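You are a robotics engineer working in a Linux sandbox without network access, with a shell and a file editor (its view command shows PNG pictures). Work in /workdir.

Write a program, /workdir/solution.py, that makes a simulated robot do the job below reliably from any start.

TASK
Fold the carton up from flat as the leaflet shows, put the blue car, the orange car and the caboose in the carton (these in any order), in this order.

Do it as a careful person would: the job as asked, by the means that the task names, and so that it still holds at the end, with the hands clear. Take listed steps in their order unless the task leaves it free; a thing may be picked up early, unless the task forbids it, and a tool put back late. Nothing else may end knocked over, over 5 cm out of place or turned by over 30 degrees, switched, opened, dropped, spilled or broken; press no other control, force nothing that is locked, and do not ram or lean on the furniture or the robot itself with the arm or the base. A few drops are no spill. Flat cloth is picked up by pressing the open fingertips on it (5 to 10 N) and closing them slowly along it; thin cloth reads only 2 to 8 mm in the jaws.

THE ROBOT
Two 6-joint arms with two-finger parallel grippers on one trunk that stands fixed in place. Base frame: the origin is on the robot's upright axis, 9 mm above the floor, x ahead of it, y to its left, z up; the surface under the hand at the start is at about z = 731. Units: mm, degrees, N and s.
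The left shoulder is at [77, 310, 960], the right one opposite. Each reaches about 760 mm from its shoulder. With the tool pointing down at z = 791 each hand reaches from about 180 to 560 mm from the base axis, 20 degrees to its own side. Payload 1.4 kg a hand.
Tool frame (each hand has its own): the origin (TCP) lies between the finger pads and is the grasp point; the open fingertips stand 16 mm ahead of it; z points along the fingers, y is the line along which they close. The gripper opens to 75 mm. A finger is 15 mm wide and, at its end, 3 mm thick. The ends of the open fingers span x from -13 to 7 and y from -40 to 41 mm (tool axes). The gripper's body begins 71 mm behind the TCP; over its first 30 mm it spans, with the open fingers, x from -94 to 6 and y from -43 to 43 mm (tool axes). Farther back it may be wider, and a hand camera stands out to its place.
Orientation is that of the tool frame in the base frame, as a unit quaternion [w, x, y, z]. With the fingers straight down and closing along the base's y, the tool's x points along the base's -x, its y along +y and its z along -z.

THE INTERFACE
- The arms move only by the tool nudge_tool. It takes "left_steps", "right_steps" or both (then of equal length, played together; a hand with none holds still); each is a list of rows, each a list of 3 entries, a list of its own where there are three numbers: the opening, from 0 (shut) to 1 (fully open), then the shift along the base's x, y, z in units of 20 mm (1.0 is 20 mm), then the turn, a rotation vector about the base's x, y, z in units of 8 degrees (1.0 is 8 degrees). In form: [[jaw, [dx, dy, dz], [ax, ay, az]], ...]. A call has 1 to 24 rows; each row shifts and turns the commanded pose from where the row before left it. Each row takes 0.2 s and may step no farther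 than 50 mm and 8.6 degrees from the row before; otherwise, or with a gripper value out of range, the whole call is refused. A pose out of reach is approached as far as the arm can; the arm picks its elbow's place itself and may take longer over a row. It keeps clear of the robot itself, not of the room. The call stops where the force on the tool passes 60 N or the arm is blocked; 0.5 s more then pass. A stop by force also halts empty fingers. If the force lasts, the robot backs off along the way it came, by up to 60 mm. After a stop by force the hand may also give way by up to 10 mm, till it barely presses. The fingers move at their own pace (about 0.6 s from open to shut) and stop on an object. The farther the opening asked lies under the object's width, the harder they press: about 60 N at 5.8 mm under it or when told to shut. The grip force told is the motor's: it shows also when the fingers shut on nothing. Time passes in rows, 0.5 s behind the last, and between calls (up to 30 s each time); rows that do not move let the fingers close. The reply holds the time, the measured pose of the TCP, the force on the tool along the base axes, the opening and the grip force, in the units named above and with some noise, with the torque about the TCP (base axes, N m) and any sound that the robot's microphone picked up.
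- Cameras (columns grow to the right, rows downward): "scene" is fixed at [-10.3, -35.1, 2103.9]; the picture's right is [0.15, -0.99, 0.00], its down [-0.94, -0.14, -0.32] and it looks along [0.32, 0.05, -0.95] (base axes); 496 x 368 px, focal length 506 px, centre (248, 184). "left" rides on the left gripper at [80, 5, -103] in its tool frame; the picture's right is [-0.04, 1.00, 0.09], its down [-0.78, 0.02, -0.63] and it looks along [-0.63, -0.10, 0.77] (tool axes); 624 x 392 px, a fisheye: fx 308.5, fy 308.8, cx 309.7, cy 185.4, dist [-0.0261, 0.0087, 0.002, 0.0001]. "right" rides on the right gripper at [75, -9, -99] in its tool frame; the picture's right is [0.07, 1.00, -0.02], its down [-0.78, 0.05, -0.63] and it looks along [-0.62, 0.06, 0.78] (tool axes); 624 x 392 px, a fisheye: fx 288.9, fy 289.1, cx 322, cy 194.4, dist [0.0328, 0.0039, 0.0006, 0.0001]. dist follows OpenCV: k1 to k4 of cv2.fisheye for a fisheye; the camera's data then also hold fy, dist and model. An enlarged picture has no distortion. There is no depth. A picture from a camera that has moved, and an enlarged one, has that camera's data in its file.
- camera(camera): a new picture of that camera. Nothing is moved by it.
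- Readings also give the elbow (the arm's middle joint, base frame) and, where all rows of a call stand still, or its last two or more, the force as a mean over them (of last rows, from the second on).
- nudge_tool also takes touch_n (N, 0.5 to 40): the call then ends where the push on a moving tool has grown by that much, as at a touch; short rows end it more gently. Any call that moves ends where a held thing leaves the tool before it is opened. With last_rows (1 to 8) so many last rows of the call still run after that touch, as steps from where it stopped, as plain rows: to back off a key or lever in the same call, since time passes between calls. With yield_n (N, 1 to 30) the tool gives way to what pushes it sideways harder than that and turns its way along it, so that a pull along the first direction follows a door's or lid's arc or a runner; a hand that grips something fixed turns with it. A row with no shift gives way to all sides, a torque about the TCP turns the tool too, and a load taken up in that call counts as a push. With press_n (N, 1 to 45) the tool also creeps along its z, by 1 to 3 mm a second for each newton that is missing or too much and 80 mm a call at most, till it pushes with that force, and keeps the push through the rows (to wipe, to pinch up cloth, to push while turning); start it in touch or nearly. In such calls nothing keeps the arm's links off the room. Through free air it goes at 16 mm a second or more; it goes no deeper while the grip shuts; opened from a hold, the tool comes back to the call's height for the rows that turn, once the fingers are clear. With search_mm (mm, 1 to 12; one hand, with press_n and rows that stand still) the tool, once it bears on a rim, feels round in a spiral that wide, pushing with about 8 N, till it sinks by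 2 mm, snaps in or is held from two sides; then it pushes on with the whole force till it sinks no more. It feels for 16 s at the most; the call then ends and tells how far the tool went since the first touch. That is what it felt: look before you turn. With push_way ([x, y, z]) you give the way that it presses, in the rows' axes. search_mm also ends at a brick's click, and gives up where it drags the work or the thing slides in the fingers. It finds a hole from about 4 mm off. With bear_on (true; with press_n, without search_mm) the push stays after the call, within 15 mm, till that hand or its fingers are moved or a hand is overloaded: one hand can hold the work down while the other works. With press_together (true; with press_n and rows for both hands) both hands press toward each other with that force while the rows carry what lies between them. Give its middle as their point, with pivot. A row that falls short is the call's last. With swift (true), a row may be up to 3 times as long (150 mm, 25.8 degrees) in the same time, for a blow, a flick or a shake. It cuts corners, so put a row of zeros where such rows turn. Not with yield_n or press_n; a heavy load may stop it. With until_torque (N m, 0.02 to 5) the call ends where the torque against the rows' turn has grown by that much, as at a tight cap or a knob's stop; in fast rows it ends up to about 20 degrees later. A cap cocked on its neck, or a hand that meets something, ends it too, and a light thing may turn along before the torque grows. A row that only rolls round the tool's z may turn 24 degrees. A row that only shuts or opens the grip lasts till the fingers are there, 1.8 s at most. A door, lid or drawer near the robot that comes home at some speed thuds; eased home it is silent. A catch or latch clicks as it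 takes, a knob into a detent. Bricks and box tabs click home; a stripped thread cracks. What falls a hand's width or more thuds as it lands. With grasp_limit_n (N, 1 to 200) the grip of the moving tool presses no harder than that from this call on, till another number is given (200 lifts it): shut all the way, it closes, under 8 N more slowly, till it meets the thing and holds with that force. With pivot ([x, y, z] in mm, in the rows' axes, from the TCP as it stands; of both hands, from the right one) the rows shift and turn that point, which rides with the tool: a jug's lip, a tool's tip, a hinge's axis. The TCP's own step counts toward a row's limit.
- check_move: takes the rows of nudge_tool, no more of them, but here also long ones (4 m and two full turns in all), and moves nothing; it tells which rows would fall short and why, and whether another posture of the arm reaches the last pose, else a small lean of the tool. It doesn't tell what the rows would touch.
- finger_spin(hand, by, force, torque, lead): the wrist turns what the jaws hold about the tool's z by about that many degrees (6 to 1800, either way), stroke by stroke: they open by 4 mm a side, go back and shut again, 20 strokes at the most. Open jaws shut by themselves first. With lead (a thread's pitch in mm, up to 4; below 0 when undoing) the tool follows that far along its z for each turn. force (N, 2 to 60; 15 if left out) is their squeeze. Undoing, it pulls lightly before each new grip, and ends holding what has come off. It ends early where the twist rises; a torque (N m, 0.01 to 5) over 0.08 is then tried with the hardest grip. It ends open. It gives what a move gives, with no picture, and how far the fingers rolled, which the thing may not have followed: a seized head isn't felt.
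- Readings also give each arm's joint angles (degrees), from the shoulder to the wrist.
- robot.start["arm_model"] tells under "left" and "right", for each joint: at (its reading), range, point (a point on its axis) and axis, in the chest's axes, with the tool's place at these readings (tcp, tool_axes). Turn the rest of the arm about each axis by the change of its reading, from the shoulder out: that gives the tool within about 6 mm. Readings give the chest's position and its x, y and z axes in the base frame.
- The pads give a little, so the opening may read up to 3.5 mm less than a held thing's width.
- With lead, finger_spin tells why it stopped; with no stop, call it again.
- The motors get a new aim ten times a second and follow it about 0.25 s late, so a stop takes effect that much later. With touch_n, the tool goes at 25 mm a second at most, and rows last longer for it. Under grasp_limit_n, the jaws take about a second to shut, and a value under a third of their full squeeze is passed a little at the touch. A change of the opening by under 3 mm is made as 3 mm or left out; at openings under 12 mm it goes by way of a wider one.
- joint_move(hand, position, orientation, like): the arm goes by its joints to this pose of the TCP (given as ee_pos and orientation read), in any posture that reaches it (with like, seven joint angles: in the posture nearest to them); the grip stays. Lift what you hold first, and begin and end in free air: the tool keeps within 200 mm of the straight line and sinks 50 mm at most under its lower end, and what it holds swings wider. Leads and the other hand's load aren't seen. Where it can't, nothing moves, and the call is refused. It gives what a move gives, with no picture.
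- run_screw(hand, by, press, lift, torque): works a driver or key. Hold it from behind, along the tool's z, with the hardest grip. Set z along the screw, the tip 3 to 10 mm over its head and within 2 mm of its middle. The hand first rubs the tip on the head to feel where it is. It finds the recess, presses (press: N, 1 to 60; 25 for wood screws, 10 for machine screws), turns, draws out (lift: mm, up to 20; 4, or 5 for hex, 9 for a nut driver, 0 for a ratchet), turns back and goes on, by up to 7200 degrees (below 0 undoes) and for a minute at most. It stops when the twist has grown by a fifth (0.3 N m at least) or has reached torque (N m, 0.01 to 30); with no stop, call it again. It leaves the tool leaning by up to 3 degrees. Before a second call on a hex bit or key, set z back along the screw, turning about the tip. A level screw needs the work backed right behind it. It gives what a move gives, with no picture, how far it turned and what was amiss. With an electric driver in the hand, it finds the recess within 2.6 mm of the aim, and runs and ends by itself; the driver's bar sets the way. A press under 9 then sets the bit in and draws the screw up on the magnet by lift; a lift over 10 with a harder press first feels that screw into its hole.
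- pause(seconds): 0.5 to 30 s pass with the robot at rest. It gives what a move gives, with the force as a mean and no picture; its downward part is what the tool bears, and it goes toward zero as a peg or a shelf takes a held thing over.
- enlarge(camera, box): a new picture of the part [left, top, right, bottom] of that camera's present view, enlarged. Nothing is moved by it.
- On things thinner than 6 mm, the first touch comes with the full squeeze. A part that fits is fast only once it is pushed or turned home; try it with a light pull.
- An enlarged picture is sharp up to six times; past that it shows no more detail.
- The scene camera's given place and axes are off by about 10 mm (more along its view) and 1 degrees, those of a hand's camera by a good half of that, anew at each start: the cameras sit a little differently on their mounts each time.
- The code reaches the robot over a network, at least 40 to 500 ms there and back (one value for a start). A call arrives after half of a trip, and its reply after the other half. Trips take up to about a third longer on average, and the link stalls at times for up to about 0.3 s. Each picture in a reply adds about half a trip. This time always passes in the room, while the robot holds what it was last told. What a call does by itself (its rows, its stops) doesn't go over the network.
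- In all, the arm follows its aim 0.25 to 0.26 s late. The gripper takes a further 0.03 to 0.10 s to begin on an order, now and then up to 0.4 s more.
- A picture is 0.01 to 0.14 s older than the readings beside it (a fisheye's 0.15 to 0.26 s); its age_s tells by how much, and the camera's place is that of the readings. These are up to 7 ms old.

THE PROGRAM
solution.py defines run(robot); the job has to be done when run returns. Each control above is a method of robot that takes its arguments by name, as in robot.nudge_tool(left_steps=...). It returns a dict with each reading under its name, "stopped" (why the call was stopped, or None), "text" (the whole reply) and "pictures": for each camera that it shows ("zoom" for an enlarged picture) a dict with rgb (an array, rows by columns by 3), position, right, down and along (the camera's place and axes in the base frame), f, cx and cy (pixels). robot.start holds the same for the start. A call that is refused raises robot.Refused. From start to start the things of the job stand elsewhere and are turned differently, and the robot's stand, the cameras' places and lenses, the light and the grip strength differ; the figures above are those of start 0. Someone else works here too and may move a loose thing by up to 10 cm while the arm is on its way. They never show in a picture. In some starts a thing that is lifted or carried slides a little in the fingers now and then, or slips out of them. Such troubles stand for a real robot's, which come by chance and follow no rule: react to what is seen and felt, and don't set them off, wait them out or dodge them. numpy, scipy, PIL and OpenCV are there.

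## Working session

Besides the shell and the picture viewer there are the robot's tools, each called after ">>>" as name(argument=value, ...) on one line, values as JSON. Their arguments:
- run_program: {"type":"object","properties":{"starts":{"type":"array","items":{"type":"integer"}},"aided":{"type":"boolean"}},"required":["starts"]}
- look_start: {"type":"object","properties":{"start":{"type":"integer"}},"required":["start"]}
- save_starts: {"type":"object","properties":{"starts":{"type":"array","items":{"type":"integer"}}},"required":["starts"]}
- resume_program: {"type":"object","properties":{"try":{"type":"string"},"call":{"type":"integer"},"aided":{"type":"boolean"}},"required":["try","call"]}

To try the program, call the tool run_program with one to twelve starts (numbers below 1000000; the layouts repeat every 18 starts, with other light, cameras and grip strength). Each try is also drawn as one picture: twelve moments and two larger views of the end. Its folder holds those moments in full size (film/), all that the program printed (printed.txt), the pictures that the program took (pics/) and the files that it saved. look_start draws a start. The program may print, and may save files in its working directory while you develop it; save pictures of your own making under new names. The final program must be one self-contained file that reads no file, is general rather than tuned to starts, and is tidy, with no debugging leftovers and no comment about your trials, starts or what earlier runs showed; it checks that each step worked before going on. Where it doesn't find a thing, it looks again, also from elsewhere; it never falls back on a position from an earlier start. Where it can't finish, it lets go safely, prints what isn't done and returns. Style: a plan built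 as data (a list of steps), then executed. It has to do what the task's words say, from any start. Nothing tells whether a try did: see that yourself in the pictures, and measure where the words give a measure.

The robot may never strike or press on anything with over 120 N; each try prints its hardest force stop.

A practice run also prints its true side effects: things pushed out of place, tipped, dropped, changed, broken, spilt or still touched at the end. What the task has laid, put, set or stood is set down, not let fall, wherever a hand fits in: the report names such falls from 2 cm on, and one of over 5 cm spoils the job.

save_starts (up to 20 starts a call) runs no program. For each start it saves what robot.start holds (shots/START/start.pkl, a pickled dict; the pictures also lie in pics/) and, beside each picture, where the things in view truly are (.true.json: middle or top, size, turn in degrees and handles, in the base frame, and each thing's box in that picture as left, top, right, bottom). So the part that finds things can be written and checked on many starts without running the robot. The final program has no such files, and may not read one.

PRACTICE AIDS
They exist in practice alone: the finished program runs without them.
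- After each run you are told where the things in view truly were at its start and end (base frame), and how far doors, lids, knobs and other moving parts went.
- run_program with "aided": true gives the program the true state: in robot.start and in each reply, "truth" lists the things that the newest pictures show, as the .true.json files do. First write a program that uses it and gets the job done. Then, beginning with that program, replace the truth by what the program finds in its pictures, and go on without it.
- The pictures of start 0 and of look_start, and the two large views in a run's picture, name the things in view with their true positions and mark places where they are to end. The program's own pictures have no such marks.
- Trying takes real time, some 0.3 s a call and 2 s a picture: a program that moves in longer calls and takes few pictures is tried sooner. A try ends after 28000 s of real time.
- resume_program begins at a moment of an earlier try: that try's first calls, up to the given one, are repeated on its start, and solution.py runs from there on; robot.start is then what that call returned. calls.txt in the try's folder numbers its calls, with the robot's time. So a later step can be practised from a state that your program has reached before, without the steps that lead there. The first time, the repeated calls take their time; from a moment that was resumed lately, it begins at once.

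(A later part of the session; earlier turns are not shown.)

>>> run_program(starts=[115,101,148,133,166,151], aided=true)

```text
start 115: the program ran to its end; ended at 1444 s after 670 calls; force stops 0; side effects: none; picture: runs/112_start115/film.png
truly, at the start (base frame, mm): carton middle [374.0, 164.0, 757.0], turned -85.0 degrees; blue car middle [480.0, -115.0, 780.0], turned 42.0 degrees; carton inside top [378.0, 165.0, 759.0], turned -85.0 degrees; orange car middle [344.0, -164.0, 781.0], turned 82.0 degrees; caboose middle [494.0, 480.0, 781.0], turned -152.0 degrees; carton right front ear middle [275.0, 11.0, 757.0], turned to 0.0 degrees (shut 90.0, open 0.0); carton left outer wall middle [362.0, 305.0, 757.0], turned to 0.0 degrees (shut 90.0, open 0.0); carton left wall top middle [360.0, 339.0, 757.0], turned to -0.0 degrees (shut 90.0, open 0.0); carton left front ear middle [252.0, 299.0, 757.0], turned to 0.0 degrees (shut 90.0, open 0.0); stock box kit board middle [372.0, 167.0, 751.0], turned -89.0 degrees; carton right wall top middle [388.0, -11.0, 757.0], turned to -0.0 degrees (shut 90.0, open 0.0); carton left inner wall middle [357.0, 372.0, 757.0], turned to -0.0 degrees (shut 90.0, open 0.0); carton right outer wall middle [386.0, 23.0, 757.0], turned to 0.0 degrees (shut 90.0, open 0.0); carton right inner wall middle [391.0, -44.0, 757.0], turned to -0.0 degrees (shut 90.0, open 0.0); carton front wall middle [262.0, 155.0, 757.0], turned to -0.0 degrees (shut 90.0, open 0.0); carton left back ear middle [473.0, 317.0, 757.0], turned to 0.0 degrees (shut 90.0, open 0.0)
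truly, at the end (base frame, mm): carton middle [387.0, 85.0, 757.0], turned -89.0 degrees; blue car middle [334.0, 94.0, 783.0], turned 88.0 degrees; carton inside top [391.0, 85.0, 759.0], turned -89.0 degrees; orange car middle [385.0, 81.0, 784.0], turned 90.0 degrees; caboose middle [438.0, 109.0, 784.0], turned 95.0 degrees; carton left wall top middle [385.0, 193.0, 818.0], turned to 92.7 degrees (shut 90.0, open 0.0); carton left outer wall middle [385.0, 196.0, 788.0], turned to 89.6 degrees (shut 90.0, open 0.0); carton left inner wall middle [385.0, 189.0, 788.0], turned to 86.7 degrees (shut 90.0, open 0.0); stock box kit board middle [372.0, 168.0, 751.0], turned -89.0 degrees; carton front wall middle [305.0, 84.0, 788.0], turned to 89.4 degrees (shut 90.0, open 0.0); carton right wall top middle [388.0, -23.0, 818.0], turned to 89.6 degrees (shut 90.0, open 0.0); carton right front ear middle [344.0, -23.0, 787.0], turned to 89.7 degrees (shut 90.0, open 0.0); carton right outer wall middle [388.0, -26.0, 788.0], turned to 89.5 degrees (shut 90.0, open 0.0); carton right inner wall middle [388.0, -19.0, 788.0], turned to 89.7 degrees (shut 90.0, open 0.0); carton back wall middle [469.0, 86.0, 788.0], turned to 89.2 degrees (shut 90.0, open 0.0)
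truly, parts that move: carton right front ear turns from 90 (shut) to 0 (open) degrees: 0 at the start, -5.6 to 92.2 on the way, 89.7 at the end; carton left outer wall turns from 90 (shut) to 0 (open) degrees: 0 at the start, 0 to 90.4 on the way, 89.6 at the end; carton left wall top turns from 90 (shut) to 0 (open) degrees: -0 at the start, -0 to 99.9 on the way, 92.7 at the end; carton left front ear turns from 90 (shut) to 0 (open) degrees: 0 at the start, -5.6 to 120.8 on the way, 89.7 at the end; carton right wall top turns from 90 (shut) to 0 (open) degrees: -0 at the start, -0 to 99.7 on the way, 89.6 at the end; carton left inner wall turns from 90 (shut) to 0 (open) degrees: -0 at the start, -1.8 to 105.9 on the way, 86.7 at the end; carton right outer wall turns from 90 (shut) to 0 (open) degrees: 0 at the start, 0 to 90.4 on the way, 89.5 at the end; carton right inner wall turns from 90 (shut) to 0 (open) degrees: -0 at the start, -3.1 to 114.9 on the way, 89.7 at the end

start 101: the program ran to its end; ended at 1265 s after 629 calls; force stops 0; side effects: none; picture: runs/112_start101/film.png
truly, at the start (base frame, mm): carton middle [429.0, -65.0, 742.0], turned -114.0 degrees; blue car middle [286.0, -329.0, 765.0], turned 141.0 degrees; carton inside top [433.0, -66.0, 744.0], turned -114.0 degrees; orange car middle [293.0, -425.0, 766.0], turned -13.0 degrees; caboose middle [520.0, 222.0, 768.0], turned -26.0 degrees; carton right inner wall middle [343.0, -254.0, 742.0], turned to 0.0 degrees (shut 90.0, open 0.0); carton right wall top middle [357.0, -224.0, 742.0], turned to 0.0 degrees (shut 90.0, open 0.0); carton right outer wall middle [371.0, -193.0, 742.0], turned to 0.0 degrees (shut 90.0, open 0.0); carton right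 front ear middle [269.0, -150.0, 742.0], turned to 0.0 degrees (shut 90.0, open 0.0); carton right back ear middle [470.0, -242.0, 742.0], turned to 0.0 degrees (shut 90.0, open 0.0); carton front wall middle [327.0, -18.0, 742.0], turned to 0.0 degrees (shut 90.0, open 0.0); stock box kit board middle [433.0, -65.0, 736.0], turned -122.0 degrees; carton back wall middle [531.0, -111.0, 742.0], turned to 0.0 degrees (shut 90.0, open 0.0); carton left front ear middle [388.0, 113.0, 742.0], turned to 0.0 degrees (shut 90.0, open 0.0); carton left inner wall middle [516.0, 125.0, 742.0], turned to 0.0 degrees (shut 90.0, open 0.0); carton left wall top middle [502.0, 95.0, 742.0], turned to 0.0 degrees (shut 90.0, open 0.0)
truly, at the end (base frame, mm): carton middle [431.0, -98.0, 742.0], turned -84.0 degrees; blue car middle [486.0, -105.0, 768.0], turned -91.0 degrees; carton inside top [435.0, -98.0, 744.0], turned -84.0 degrees; orange car middle [367.0, -90.0, 769.0], turned 96.0 degrees; caboose middle [426.0, -91.0, 771.0], turned -81.0 degrees; carton right front ear middle [398.0, -210.0, 772.0], turned to 89.7 degrees (shut 90.0, open 0.0); carton right wall top middle [443.0, -205.0, 803.0], turned to 92.9 degrees (shut 90.0, open 0.0); carton right outer wall middle [443.0, -209.0, 773.0], turned to 89.6 degrees (shut 90.0, open 0.0); carton right inner wall middle [442.0, -202.0, 773.0], turned to 86.4 degrees (shut 90.0, open 0.0); carton front wall middle [350.0, -107.0, 773.0], turned to 89.2 degrees (shut 90.0, open 0.0); carton back wall middle [513.0, -90.0, 773.0], turned to 89.3 degrees (shut 90.0, open 0.0); stock box kit board middle [432.0, -65.0, 736.0], turned -122.0 degrees; carton left wall top middle [420.0, 9.0, 803.0], turned to 91.2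 degrees (shut 90.0, open 0.0); carton left outer wall middle [420.0, 12.0, 773.0], turned to 89.5 degrees (shut 90.0, open 0.0); carton left inner wall middle [420.0, 5.0, 773.0], turned to 88.1 degrees (shut 90.0, open 0.0); stock box leaflet middle [715.0, -181.0, 864.0], turned -116.0 degrees
truly, parts that move: carton right inner wall turns from 90 (shut) to 0 (open) degrees: 0 at the start, -1.8 to 112.4 on the way, 86.4 at the end; carton right wall top turns from 90 (shut) to 0 (open) degrees: 0 at the start, 0 to 99.8 on the way, 92.9 at the end; carton right outer wall turns from 90 (shut) to 0 (open) degrees: 0 at the start, 0 to 90.4 on the way, 89.6 at the end; carton right front ear turns from 90 (shut) to 0 (open) degrees: 0 at the start, -4 to 90 on the way, 89.7 at the end; carton right back ear turns from 90 (shut) to 0 (open) degrees: 0 at the start, -1.1 to 90 on the way, 89.7 at the end; carton front wall turns from 90 (shut) to 0 (open) degrees: 0 at the start, 0 to 96.7 on the way, 89.2 at the end; carton back wall turns from 90 (shut) to 0 (open) degrees: 0 at the start, 0 to 96.1 on the way, 89.3 at the end; carton left front ear turns from 90 (shut) to 0 (open) degrees: 0 at the start, -4 to 113 on the way, 89.7 at the end

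start 148: the program ran to its end; ended at 1938 s after 965 calls; force stops 1, the hardest at 82 N; side effects: none; picture: runs/112_start148/film.png
truly, at the start (base frame, mm): carton middle [268.0, 178.0, 746.0], turned -59.0 degrees; blue car middle [422.0, -67.0, 769.0], turned -108.0 degrees; carton inside top [272.0, 180.0, 747.0], turned -59.0 degrees; orange car middle [394.0, -191.0, 770.0], turned -169.0 degrees; caboose middle [209.0, 483.0, 770.0], turned -151.0 degrees; carton right front ear middle [247.0, -3.0, 746.0], turned to 0.0 degrees (shut 90.0, open 0.0); carton left back ear middle [289.0, 359.0, 746.0], turned to 0.0 degrees (shut 90.0, open 0.0); carton right wall top middle [358.0, 27.0, 746.0], turned to 0.0 degrees (shut 90.0, open 0.0); carton right outer wall middle [341.0, 56.0, 746.0], turned to 0.0 degrees (shut 90.0, open 0.0); carton right inner wall middle [375.0, -1.0, 746.0], turned to 0.0 degrees (shut 90.0, open 0.0); carton back wall middle [364.0, 235.0, 746.0], turned to -0.0 degrees (shut 90.0, open 0.0); carton left outer wall middle [195.0, 299.0, 746.0], turned to 0.0 degrees (shut 90.0, open 0.0); carton left wall top middle [178.0, 328.0, 746.0], turned to -0.0 degrees (shut 90.0, open 0.0); carton front wall middle [172.0, 120.0, 746.0], turned to 0.0 degrees (shut 90.0, open 0.0); carton left inner wall middle [161.0, 357.0, 746.0], turned to -0.0 degrees (shut 90.0, open 0.0); stock box kit board middle [266.0, 177.0, 740.0], turned -59.0 degrees
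truly, at the end (base frame, mm): carton middle [360.0, 49.0, 746.0], turned -90.0 degrees; blue car middle [409.0, 38.0, 772.0], turned -90.0 degrees; carton inside top [364.0, 49.0, 747.0], turned -90.0 degrees; orange car middle [310.0, 52.0, 773.0], turned -90.0 degrees; caboose middle [358.0, 37.0, 773.0], turned 91.0 degrees; carton left wall top middle [359.0, 156.0, 807.0], turned to 91.6 degrees (shut 90.0, open 0.0); carton left front ear middle [314.0, 156.0, 776.0], turned to 89.7 degrees (shut 90.0, open 0.0); carton left outer wall middle [359.0, 160.0, 776.0], turned to 89.5 degrees (shut 90.0, open 0.0); carton left inner wall middle [359.0, 153.0, 776.0], turned to 87.7 degrees (shut 90.0, open 0.0); stock box kit board middle [267.0, 177.0, 740.0], turned -59.0 degrees; carton right wall top middle [361.0, -59.0, 807.0], turned to 90.2 degrees (shut 90.0, open 0.0); carton right outer wall middle [361.0, -62.0, 776.0], turned to 89.5 degrees (shut 90.0, open 0.0); carton right inner wall middle [361.0, -55.0, 776.0], turned to 89.2 degrees (shut 90.0, open 0.0); stock box leaflet middle [591.0, 262.0, 868.0], turned -65.0 degrees; carton front wall middle [278.0, 48.0, 776.0], turned to 88.8 degrees (shut 90.0, open 0.0); carton back wall middle [442.0, 49.0, 776.0], turned to 89.2 degrees (shut 90.0, open 0.0)
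truly, parts that move: carton right front ear turns from 90 (shut) to 0 (open) degrees: 0 at the start, -1.5 to 107.3 on the way, 89.7 at the end; carton left back ear turns from 90 (shut) to 0 (open) degrees: 0 at the start, -4.8 to 103.9 on the way, 89.7 at the end; carton right wall top turns from 90 (shut) to 0 (open) degrees: 0 at the start, 0 to 100.1 on the way, 90.2 at the end; carton right outer wall turns from 90 (shut) to 0 (open) degrees: 0 at the start, 0 to 90.5 on the way, 89.5 at the end; carton right inner wall turns from 90 (shut) to 0 (open) degrees: 0 at the start, 0 to 111.4 on the way, 89.2 at the end; carton back wall turns from 90 (shut) to 0 (open) degrees: -0 at the start, -0 to 103 on the way, 89.2 at the end; carton left outer wall turns from 90 (shut) to 0 (open) degrees: 0 at the start, -0.1 to 90.4 on the way, 89.5 at the end; carton left wall top turns from 90 (shut) to 0 (open) degrees: -0 at the start, -0 to 99.3 on the way, 91.6 at the end

start 133: the program ran to its end; ended at 1337 s after 652 calls; force stops 0; side effects: none; picture: runs/112_start133/film.png
truly, at the start (base frame, mm): carton middle [374.0, 164.0, 757.0], turned -85.0 degrees; blue car middle [480.0, -115.0, 780.0], turned 42.0 degrees; carton inside top [378.0, 165.0, 759.0], turned -85.0 degrees; orange car middle [344.0, -164.0, 781.0], turned 82.0 degrees; caboose middle [494.0, 480.0, 781.0], turned -152.0 degrees; carton right front ear middle [275.0, 11.0, 757.0], turned to 0.0 degrees (shut 90.0, open 0.0); carton left front ear middle [252.0, 299.0, 757.0], turned to -0.0 degrees (shut 90.0, open 0.0); carton left outer wall middle [362.0, 305.0, 757.0], turned to -0.0 degrees (shut 90.0, open 0.0); carton left wall top middle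 [360.0, 339.0, 757.0], turned to 0.0 degrees (shut 90.0, open 0.0); carton front wall middle [262.0, 155.0, 757.0], turned to -0.0 degrees (shut 90.0, open 0.0); carton right wall top middle [388.0, -11.0, 757.0], turned to 0.0 degrees (shut 90.0, open 0.0); carton right inner wall middle [391.0, -44.0, 757.0], turned to 0.0 degrees (shut 90.0, open 0.0); carton left inner wall middle [357.0, 372.0, 757.0], turned to 0.0 degrees (shut 90.0, open 0.0); carton right outer wall middle [386.0, 23.0, 757.0], turned to 0.0 degrees (shut 90.0, open 0.0); stock box kit board middle [372.0, 167.0, 751.0], turned -89.0 degrees; carton left back ear middle [473.0, 317.0, 757.0], turned to -0.0 degrees (shut 90.0, open 0.0)
truly, at the end (base frame, mm): carton middle [385.0, 101.0, 757.0], turned -92.0 degrees; blue car middle [333.0, 112.0, 783.0], turned 86.0 degrees; orange car middle [384.0, 110.0, 784.0], turned 87.0 degrees; caboose middle [435.0, 110.0, 784.0], turned 91.0 degrees; carton left wall top middle [389.0, 209.0, 818.0], turned to 90.7 degrees (shut 90.0, open 0.0); carton left outer wall middle [389.0, 212.0, 788.0], turned to 89.5 degrees (shut 90.0, open 0.0); carton left inner wall middle [389.0, 205.0, 788.0], turned to 88.6 degrees (shut 90.0, open 0.0); stock box kit board middle [373.0, 167.0, 751.0], turned -89.0 degrees; carton front wall middle [303.0, 104.0, 788.0], turned to 89.4 degrees (shut 90.0, open 0.0); carton right wall top middle [381.0, -6.0, 818.0], turned to 90.8 degrees (shut 90.0, open 0.0); carton back wall middle [467.0, 98.0, 788.0], turned to 89.1 degrees (shut 90.0, open 0.0); carton right outer wall middle [381.0, -10.0, 788.0], turned to 89.5 degrees (shut 90.0, open 0.0); carton right inner wall middle [381.0, -3.0, 788.0],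 turned to 88.5 degrees (shut 90.0, open 0.0)
truly, parts that move: carton right front ear turns from 90 (shut) to 0 (open) degrees: 0 at the start, -4.8 to 92.2 on the way, 89.7 at the end; carton left front ear turns from 90 (shut) to 0 (open) degrees: -0 at the start, -4.8 to 109.6 on the way, 89.7 at the end; carton left outer wall turns from 90 (shut) to 0 (open) degrees: -0 at the start, -0 to 90.4 on the way, 89.5 at the end; carton left wall top turns from 90 (shut) to 0 (open) degrees: 0 at the start, 0 to 99.8 on the way, 90.7 at the end; carton front wall turns from 90 (shut) to 0 (open) degrees: -0 at the start, -0 to 94.2 on the way, 89.4 at the end; carton right wall top turns from 90 (shut) to 0 (open) degrees: 0 at the start, 0 to 99.4 on the way, 90.8 at the end; carton right inner wall turns from 90 (shut) to 0 (open) degrees: 0 at the start, -2.2 to 110.4 on the way, 88.5 at the end; carton left inner wall turns from 90 (shut) to 0 (open) degrees: 0 at the start, 0 to 111 on the way, 88.6 at the end

start 166: the program ran to its end; ended at 1676 s after 780 calls; force stops 0; side effects: none; picture: runs/112_start166/film.png
truly, at the start (base frame, mm): carton middle [268.0, 178.0, 746.0], turned -59.0 degrees; blue car middle [423.0, -67.0, 769.0], turned -108.0 degrees; carton inside top [272.0, 180.0, 747.0], turned -59.0 degrees; orange car middle [395.0, -191.0, 770.0], turned -169.0 degrees; caboose middle [208.0, 483.0, 770.0], turned -151.0 degrees; carton right front ear middle [247.0, -3.0, 746.0], turned to 0.0 degrees (shut 90.0, open 0.0); carton right wall top middle [358.0, 27.0, 746.0], turned to 0.0 degrees (shut 90.0, open 0.0); carton right inner wall middle [375.0, -1.0, 746.0], turned to 0.0 degrees (shut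 90.0, open 0.0); carton right outer wall middle [341.0, 56.0, 746.0], turned to 0.0 degrees (shut 90.0, open 0.0); carton front wall middle [172.0, 120.0, 746.0], turned to 0.0 degrees (shut 90.0, open 0.0); carton back wall middle [364.0, 235.0, 746.0], turned to 0.0 degrees (shut 90.0, open 0.0); carton left back ear middle [289.0, 359.0, 746.0], turned to 0.0 degrees (shut 90.0, open 0.0); stock box kit board middle [266.0, 177.0, 740.0], turned -59.0 degrees; carton right back ear middle [437.0, 111.0, 746.0], turned to 0.1 degrees (shut 90.0, open 0.0); carton left outer wall middle [195.0, 299.0, 746.0], turned to 0.0 degrees (shut 90.0, open 0.0); carton left wall top middle [178.0, 328.0, 746.0], turned to -0.0 degrees (shut 90.0, open 0.0)
truly, at the end (base frame, mm): carton middle [337.0, 98.0, 746.0], turned -87.0 degrees; blue car middle [339.0, 113.0, 772.0], turned -89.0 degrees; carton inside top [341.0, 98.0, 747.0], turned -87.0 degrees; orange car middle [290.0, 101.0, 773.0], turned -92.0 degrees; caboose middle [387.0, 113.0, 773.0], turned 96.0 degrees; carton left wall top middle [332.0, 205.0, 806.0], turned to 93.6 degrees (shut 90.0, open 0.0); carton left outer wall middle [331.0, 209.0, 776.0], turned to 89.6 degrees (shut 90.0, open 0.0); carton left inner wall middle [332.0, 201.0, 776.0], turned to 85.7 degrees (shut 90.0, open 0.0); stock box kit board middle [266.0, 177.0, 740.0], turned -59.0 degrees; carton front wall middle [255.0, 94.0, 776.0], turned to 89.4 degrees (shut 90.0, open 0.0); carton back wall middle [419.0, 102.0, 776.0], turned to 89.1 degrees (shut 90.0, open 0.0); carton right wall top middle [342.0, -10.0, 807.0], turned to 90.6 degrees (shut 90.0, open 0.0); stock box leaflet middle [591.0, 262.0, 868.0], turned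 -65.0 degrees; carton right front ear middle [297.0, -12.0, 775.0], turned to 89.7 degrees (shut 90.0, open 0.0); carton right outer wall middle [342.0, -13.0, 776.0], turned to 89.5 degrees (shut 90.0, open 0.0); carton right inner wall middle [342.0, -6.0, 776.0], turned to 88.7 degrees (shut 90.0, open 0.0)
truly, parts that move: carton right front ear turns from 90 (shut) to 0 (open) degrees: 0 at the start, -1.9 to 90.8 on the way, 89.7 at the end; carton right wall top turns from 90 (shut) to 0 (open) degrees: 0 at the start, 0 to 96.3 on the way, 90.6 at the end; carton right inner wall turns from 90 (shut) to 0 (open) degrees: 0 at the start, 0 to 109.7 on the way, 88.7 at the end; carton right outer wall turns from 90 (shut) to 0 (open) degrees: 0 at the start, 0 to 90.4 on the way, 89.5 at the end; carton front wall turns from 90 (shut) to 0 (open) degrees: 0 at the start, 0 to 95.4 on the way, 89.4 at the end; carton back wall turns from 90 (shut) to 0 (open) degrees: 0 at the start, 0 to 103.1 on the way, 89.1 at the end; carton left back ear turns from 90 (shut) to 0 (open) degrees: 0 at the start, -6.9 to 106.4 on the way, 89.7 at the end; carton right back ear turns from 90 (shut) to 0 (open) degrees: 0.1 at the start, -6.9 to 99.3 on the way, 89.7 at the end

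start 151: the program ran to its end; ended at 1467 s after 632 calls; force stops 0; side effects: none; picture: runs/112_start151/film.png
truly, at the start (base frame, mm): carton middle [374.0, 164.0, 757.0], turned -85.0 degrees; blue car middle [480.0, -115.0, 780.0], turned 42.0 degrees; carton inside top [378.0, 165.0, 759.0], turned -85.0 degrees; orange car middle [344.0, -164.0, 781.0], turned 82.0 degrees; caboose middle [494.0, 480.0, 781.0], turned -152.0 degrees; carton right front ear middle [275.0, 11.0, 757.0], turned to 0.0 degrees (shut 90.0, open 0.0); carton right wall top middle [388.0, -11.0, 757.0], turned to 0.0 degrees (shut 90.0, open 0.0); carton right inner wall middle [391.0, -44.0, 757.0], turned to 0.0 degrees (shut 90.0, open 0.0); carton right outer wall middle [386.0, 23.0, 757.0], turned to 0.0 degrees (shut 90.0, open 0.0); carton left front ear middle [252.0, 299.0, 757.0], turned to -0.0 degrees (shut 90.0, open 0.0); carton left outer wall middle [362.0, 305.0, 757.0], turned to -0.0 degrees (shut 90.0, open 0.0); carton left wall top middle [360.0, 339.0, 757.0], turned to 0.0 degrees (shut 90.0, open 0.0); carton front wall middle [262.0, 155.0, 757.0], turned to -0.0 degrees (shut 90.0, open 0.0); carton left inner wall middle [357.0, 372.0, 757.0], turned to 0.0 degrees (shut 90.0, open 0.0); stock box kit board middle [372.0, 167.0, 751.0], turned -89.0 degrees; carton left back ear middle [473.0, 317.0, 757.0], turned to -0.0 degrees (shut 90.0, open 0.0)
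truly, at the end (base frame, mm): carton middle [382.0, 99.0, 757.0], turned -94.0 degrees; blue car middle [328.0, 116.0, 783.0], turned 87.0 degrees; carton inside top [386.0, 98.0, 759.0], turned -94.0 degrees; orange car middle [381.0, 103.0, 784.0], turned 83.0 degrees; caboose middle [435.0, 114.0, 784.0], turned 89.0 degrees; carton left wall top middle [389.0, 206.0, 818.0], turned to 90.7 degrees (shut 90.0, open 0.0); carton left outer wall middle [390.0, 209.0, 788.0], turned to 89.5 degrees (shut 90.0, open 0.0); carton left inner wall middle [389.0, 202.0, 788.0], turned to 88.6 degrees (shut 90.0, open 0.0); stock box kit board middle [372.0, 168.0, 751.0], turned -89.0 degrees; carton front wall middle [300.0, 105.0, 788.0], turned to 89.3 degrees (shut 90.0, open 0.0); carton right wall top middle [374.0, -9.0, 818.0], turned to 91.0 degrees (shut 90.0, open 0.0); carton right outer wall middle [373.0, -12.0, 788.0], turned to 89.5 degrees (shut 90.0, open 0.0); carton back wall middle [463.0, 93.0, 788.0], turned to 89.2 degrees (shut 90.0, open 0.0); carton right inner wall middle [374.0, -5.0, 788.0], turned to 88.3 degrees (shut 90.0, open 0.0)
truly, parts that move: carton right front ear turns from 90 (shut) to 0 (open) degrees: 0 at the start, -4.8 to 94.7 on the way, 89.7 at the end; carton right wall top turns from 90 (shut) to 0 (open) degrees: 0 at the start, -0.2 to 99.5 on the way, 91 at the end; carton right inner wall turns from 90 (shut) to 0 (open) degrees: 0 at the start, -1.1 to 111.9 on the way, 88.3 at the end; carton right outer wall turns from 90 (shut) to 0 (open) degrees: 0 at the start, -0.1 to 90.4 on the way, 89.5 at the end; carton left front ear turns from 90 (shut) to 0 (open) degrees: -0 at the start, -4.8 to 113.8 on the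 way, 89.7 at the end; carton left outer wall turns from 90 (shut) to 0 (open) degrees: -0 at the start, -0 to 90.4 on the way, 89.5 at the end; carton left wall top turns from 90 (shut) to 0 (open) degrees: 0 at the start, 0 to 100.1 on the way, 90.7 at the end; carton front wall turns from 90 (shut) to 0 (open) degrees: -0 at the start, -0 to 91.6 on the way, 89.3 at the end
```

```bash
cd /workdir; for s in 115 101 148 133 166 151; do echo == $s; grep -n "While\|Not done\|CAN'T" runs/112_start$s/log.txt | cut -c1-200; done; cat tools/brief.sh
```

```text
== 115
== 101
== 148
155:While trying to roll the side walls over till their tabs click: something props the inner wall up
166:While trying to roll the side walls over till their tabs click: the inner wall doesn't tip over
170:While trying to roll the side walls over till their tabs click: the carton isn't where it was
181:While trying to roll the side walls over till their tabs click: the inner wall doesn't tip over
198:While trying to roll the side walls over till their tabs click: stopped in row 11 (left hand): the force on the tool passed its limit at 82 N (the readings are from after the stop); the commanded 
== 133
== 166
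159:While trying to roll the side walls over till their tabs click: something props the inner wall up
199:While trying to put the cars in the carton: the blue car isn't in the fingers
== 151
#!/bin/bash
for r in "$@"; do echo "# $r"; grep -E "^==|LOOK|While|CAN|Not done|END|!|found|haul" runs/$r/log.txt | grep -v -E "CHECK|held thing left" | sed -E 's/ r[0-9]+ c[0-9]+ LOOK/:/; s/ t[0-9]+:/:/; s/ err( -?[0-6]){10} \|( -?[0-9]+){3}//; s/ +! [0-9]+ heard: click.*/CK/; s/[0-9]+ haul (.).*c=/haul \1/; s/ sb0//; s/While trying to [^:]*:/TROUBLE/; s/( -?[0-2])+$//; s/\[[^]]*\]//g; s/, approached as far as the arm can//; s/ \(1 is at.*//; s/; the commanded.*//;s/: (89|90|91|88) (89|90|91|88) 90 90 90 90 90 90 179 179/: box/' | cut -c1-${W:-130} | awk '/^==|CK|haul|TROUBLE/{printf "%s ",$0; next}{print}' | awk '/^== (ear|wall)[ 0-9-]*: [ 0-9-]*$/{printf "%s%s ",substr($2,1,1),$5; next}{print}'; done
```

```bash
cd /workdir; W=150 tools/brief.sh 112_start148 | head -90
```

```text
# 112_start148
76 found bl or ca
== blue car 106:
! off bl(23 -3 10 y0 r0 L+0)
w55 w43 w12 == wall -1 0 inf haul l(366, 120, 749, -65) 191: 0 74 1 -5 0 -5
212: 15 73 1 -5 0 -5
w10 w10 e14 == ear 1 -1 33 haul l(389, 91, 747, -66) 301: 72 73 -2 -5 78 -5
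327: 72 58 -2 -5 78 77
e29 == ear 1 1 inf haul l(329, 78, 746, -72) 370: 72 58 78 -5 78 76
397: 72 62 78 83 78 76
== outer 0 1 16 427: 72 62 79 83 78 76 1 40 35
== outer 0 -1 inf haul l(313, 115, 747, -89) 444: 72 74 78 83 78 76 0 32 35
473: 72 74 78 83 78 77 24 30 39 54
== inner 0 1 inf haul l(338, 85, 749, -91) 490: 69 74 78 83 78 76 15 30 39 53
CK 541: 86 89 90 90 65 76 12 90 179 54
== inner 557: 86 89 90 90 65 76 12 90 179 54
== inner 0 -1 29 haul l(312, 114, 747, -90) 572: 87 89 90 90 65 76 11 90 179 54
TROUBLE something props the inner wall up 604: 87 91 90 90 86 89 50 90 179 61 err -1 1 0 0 9 0 -2 0 0 3 | 1 3
== inner 0 -1 0 sb1 TROUBLE the inner wall doesn't tip over 633: 87 91 90 90 86 89 50 90 179 60
== inner 0 -1 0 sb2 TROUBLE the carton isn't where it was 648: 87 90 90 90 86 88 50 90 179 60
== inner 0 -1 5 sb3 TROUBLE the inner wall doesn't tip over 678: 88 90 90 90 85 87 48 90 179 60 err 0 0 0 0 -1 -1 5 0 0 -7 | 1 4
== inner 0 -1 0 sb4   ! 702 stopped in row 11 (left hand): the force on the tool passed its limit at 82 N (the readings are from after the stop)
TROUBLE stopped in row 11 (left hand): the force on the tool passed its limit at 82 N (the readings are from after the stop) 715: 88 90 90 90 86 87 51 90 179 117 err 0 1 0 0 -80 -84 0 0 0 2 | -1 3
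== inner 0 -1 0 sb5 haul l(326, 99, 749, -91) 741: 88 90 90 90 86 87 51 90 179 118 err -1 1 0 0 -78 3 -2 0 0 3 | 1 6
CK 771: box
== inner 0 -1 0 sb5 haul l(358, 50, 749, -91) 787: box
803: box
== blue car 8 836: box bl(49 -3 28 t0)
== orange car 3 875: box bl(49 -3 28 t0) or(-50 3 29 t0)
== caboose 951 found bl or ca
961: box bl(49 -11 28 t0) or(-50 3 29 t0) ca(-2 -12 29 t0)
END 965 1937.6
```

```bash
cd /workdir; sed -n 140,225p runs/112_start148/log.txt | cut -c1-210
```

```text
557 t1161 r1302 c238 LOOK 86 89 90 90 65 76 12 90 179 54 err 1 0 0 0 0 0 2 0 0 0 | -1 1 0
== inner 0 -1 29 sb0
561 hover l sh0.98 [-3.2 -2.3  1.3] [ 0.1 -0.   0.2]
563 grip l [ 0.5  1.7 -3.7] w2 g28 F [ 5 -4  0] H-1 fw=87 row=11 c=(341, 86, 746, -89)
564 haul l [-0.9  0.2 -7.5] w2 g28 F [ 2 -2  0] H1 rwt=49.4 c=(312, 114, 747, -90)
572 t1199 r1333 c246 LOOK 87 89 90 90 65 76 11 90 179 54 err 0 0 0 0 0 0 3 0 0 -2 | 0 0 0
576 hover l sh0.96 [-1.  -0.6 -1.3] [ 0.3 -0.   0.1]
579 hold l [-1.1  1.5  0.6] w6 g0 F [-1  3 18] H-1 c=(311, 114, 746, -90)
584 hover r sh0.83 [0.3 2.3 0.4] [ 0.3 -0.3 -0. ]
586 hoist l [-77.1  76.1  46.1] w2 g27 F [-1 -1 -4] H2 fw=89 liw=86.5 rfe=64 row=6 rwt=49.2 c=(314, 110, 787, -90)
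587 under r [ 0.9 -1.8  0.5] w14 g0 F [-4 -4  3] H-3 fw=88 rfe=65 riw=7.5 row=10 rwt=74.1 c=(307, 120, 781, -90)
588 down l [-85.2  79.8   5.2] w5 g0 F [ 2  0 15] H2 fw=87 lwt=92.8 riw=6.8 rwt=67.1 c=(308, 125, 746, -89)
589 w12 r [ 3.2 -1.3 -3.5] w54 g0 F [ 0 -2 -1] H18 fw=86 liw=87.3 lwt=92.0 rbe=86 rfe=86 riw=8.9 row=59 rwt=89.3 c=(312, 129, 746, -87)
590 w2 r [ 3.1 -1.  -3.8] w42 g2 F [ 1 -1  0] H17 fw=87 rbe=87 rfe=87 riw=8.3 row=64 rwt=87.8
591 w3 r [ 0.2 16.5 14.7] w38 g1 F [ 3 -5 25] H12 liw=87.5 lwt=91.9 rbe=110 rfe=93 riw=12.6 row=90 rwt=94.5 c=(312, 130, 746, -87)
While trying to roll the side walls over till their tabs click: something props the inner wall up
604 t1258 r1408 c258 LOOK 87 91 90 90 86 89 50 90 179 61 err -1 1 0 0 9 0 -2 0 0 3 | 1 3 0
== inner 0 -1 0 sb1
609 hover l sh0.77 [-1.   2.5 -1.8] [0.4 0.3 0.1]
612 hold l [-9.9  3.  -2.8] w0 g42 F [ 2 -2 25] H-2 
616 hover r sh0.83 [-1.3 -4.4  0.7] [ 0.1 -0.1  0.1]
617 hoist l [-26.7  80.8   0.4] w0 g43 F [ 1 -2 27] H-1 
618 under r [3.5 6.5 5.9] w75 g0 F [-4 -5  2] H28 row=56 rwt=55.8
618 down l [-26.7  80.8   0.4] w0 g42 F [ 1 -2 28] H2 
619 w10 r [ 2.9 -7.1 -1.8] w75 g0 F [ -5 -16   6] H29 rbe=90 rfe=90 row=90
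620 w2 r [ 2.8 -4.9  1.2] w70 g23 F [  1 -12  15] H32 rbe=89 rfe=88 riw=7.7 row=72 rwt=72.1
While trying to roll the side walls over till their tabs click: the inner wall doesn't tip over
633 t1311 r1470 c269 LOOK 87 91 90 90 86 89 50 90 179 60 err 0 0 0 0 2 0 2 0 0 0 | -2 0 0
== inner 0 -1 0 sb2
638 hover l sh0.00 [-0.   1.3 -0.9] [0.2 0.  0. ]
While trying to roll the side walls over till their tabs click: the carton isn't where it was
648 t1340 r1500 c279 LOOK 87 90 90 90 86 88 50 90 179 60 err 0 2 0 0 1 -1 0 0 0 3 | -2 4 0
== inner 0 -1 5 sb3
653 hover l sh0.68 [-1.9  0.9 -2.1] [0.3 0.5 0.2]
656 hold l [ 1.2  6.3 -3.6] w0 g32 F [ 1 -4 26] H1 
660 hover r sh0.88 [-0.1  0.7  1.7] [-0.2  0.   0. ]
662 hoist l [-12.4  55.5   1.4] w0 g32 F [ 0 -2 28] H2 fw=88
663 under r [0.3 9.3 4.3] w75 g0 F [-4 -6  1] H28 row=55 rwt=55.7
663 down l [-12.4  55.5   1.4] w0 g32 F [ 1 -4 28] H1 
664 w10 r [-1.4 -8.4 -2.5] w75 g2 F [  1 -17  12] H30 rbe=89 rfe=89 row=83 rwt=48.5
665 w2 r [ -1.4 -11.   -5.3] w69 g28 F [  3 -13  14] H29 rbe=88 rfe=86 riw=9.1 row=56 rwt=73.6
While trying to roll the side walls over till their tabs click: the inner wall doesn't tip over
678 match 2 sh0.89
678 t1390 r1568 c299 LOOK 88 90 90 90 85 87 48 90 179 60 err 0 0 0 0 -1 -1 5 0 0 -7 | 1 4 0
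== inner 0 -1 0 sb4
683 hover l sh0.65 [ 1.   1.2 -2.3] [-0.1  0.1  0.1]
686 hold l [-10.7   0.5  -5.3] w0 g33 F [-1  1 35] H0 
691 hover r sh0.62 [4.7 2.3 1.4] [ 0.2  0.  -0.3]
693 hoist l [25.5 53.9 -3. ] w0 g32 F [ 1  2 32] H0 
694 under r [1.7 0.6 1. ] w15 g0 F [-4 -4  1] H32 
694 down l [25.5 53.9 -3. ] w0 g32 F [ 1  1 32] H1 
695 w12 r [ 1.9 -3.5 -4.3] w46 g2 F [-4 -6 -1] H32 rbe=89 rfe=89 riw=6.4 row=83 rwt=74.9
696 w2 r [ 1.7 -3.2 -3.8] w42 g0 F [-2 -4 -2] H33 riw=6.2 row=86 rwt=73.0
697 w3 r [2.  1.9 3.7] w39 g1 F [-3 -6  7] H35 rbe=90 rfe=90 riw=27.6 row=90 rwt=100.1
699 w24 r [ 1.7 -1.4 -0.9] w9 g23 F [5 8 3] H35 riw=111.1 rwt=68.9
700 w12 r [ 1.5 -1.  -0.6] w9 g23 F [5 8 2] H35 riw=111.4 rwt=68.6 c=(330, 172, 746, -94)
  ! 701 stopped in row 6 (right hand): the held thing left the tool; the commanded pose is now the measured one
  ! 702 stopped in row 11 (left hand): the force on the tool passed its limit at 82 N (the readings are from after the stop); the commanded pose is now the measured one
While trying to roll the side walls over till their tabs click: stopped in row 11 (left hand): the force on the tool passed its limit at 82 N (the readings are from after the stop); the commanded pose is now th
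715 match 2 sh0.83
715 t1475 r1676 c317 LOOK 88 90 90 90 86 87 51 90 179 117 err 0 1 0 0 -80 -84 0 0 0 2 | -1 3 0
== inner 0 -1 0 sb5
721 hover l sh0.89 [-2.7 -0.9  0.5] [ 0.3 -0.   0.1]
725 grip l [-1.2  0.8 -0.3] w2 g29 F [-1 -1  1] H1 rbe=88 c=(332, 150, 746, -94)
726 haul l [ 1.  -0.4 -3. ] w2 g28 F [0 1 3] H2 c=(326, 99, 749, -91)
734 match 2 sh0.80
741 match 2 sh0.82
741 t1549 r1766 c368 LOOK 88 90 90 90 86 87 51 90 179 118 err -1 1 0 0 -78 3 -2 0 0 3 | 1 6 0
746 hover l sh0.57 [ 2.9  3.7 -2.5] [ 0.5  0.5 -0. ]
749 hold l [-8.9  5.2 -4.9] w0 g8 F [ 3  0 34] H-0 
753 hover r sh0.92 [ 0.4 -1.4  0.9] [ 0.4  0.1 -0.3]
754 hoist l [ 1.  29.6 -2.9] w0 g8 F [-1  0 36] H-1 
755 under r [4.8 6.5 2.2] w75 g0 F [-6 -7  2] H36 rbe=88 row=55
755 down l [ 1.  29.6 -2.9] w0 g8 F [ 0  2 36] H2 
756 w10 r [ 4.1 -7.  -4.1] w75 g0 F [ -5 -15   1] H34 rbe=90 rfe=90 riw=63.2 row=90 rwt=53.8
757 w2 r [ 4.9 -2.2 -6.3] w42 g1 F [ 7  3 -4] H33 
758 w3 r [ 2.7 -1.5 -0.7] w39 g1 F [-4 -6  3] H33 rfe=89 riw=72.6 row=87 rwt=67.9
  ! 759 stopped in row 16 (right hand): the held thing left the tool; the commanded pose is now the measured one
760 w24 r [-0.  -3.9 -4.6] w9 g14 F [0 0 0] H42 rfe=90 riw=106.0 row=90 rwt=74.2
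  ! 761 heard: click, click
761 seat r [ -3.2  -8.5 -15.6] w9 g15 F [ 0  0 31] H42 riw=98.9 rwt=81.5
762 w3 r [-0.5 -3.7  0.3] w9 g14 F [-5 -4  3] H45 riw=98.2 rwt=82.2
762 ease r [-0.5 -3.7 -7.3] w9 g14 F [-5 -4  3] H45 
763 off r [   1.7 -106.4   81.2] w22 g0 F [ 0  1 -3] H44 riw=97.2 rwt=82.1
771 follow or[-1 2 -7 y2 r0 L+0] 0.24 of 75 1 4 0
771 t1629 r1839 c373 LOOK 89 90 90 90 90 90 90 90 179 179 err 0 0 0 0 0 0 0 0 0 0 | 0 1 0
```

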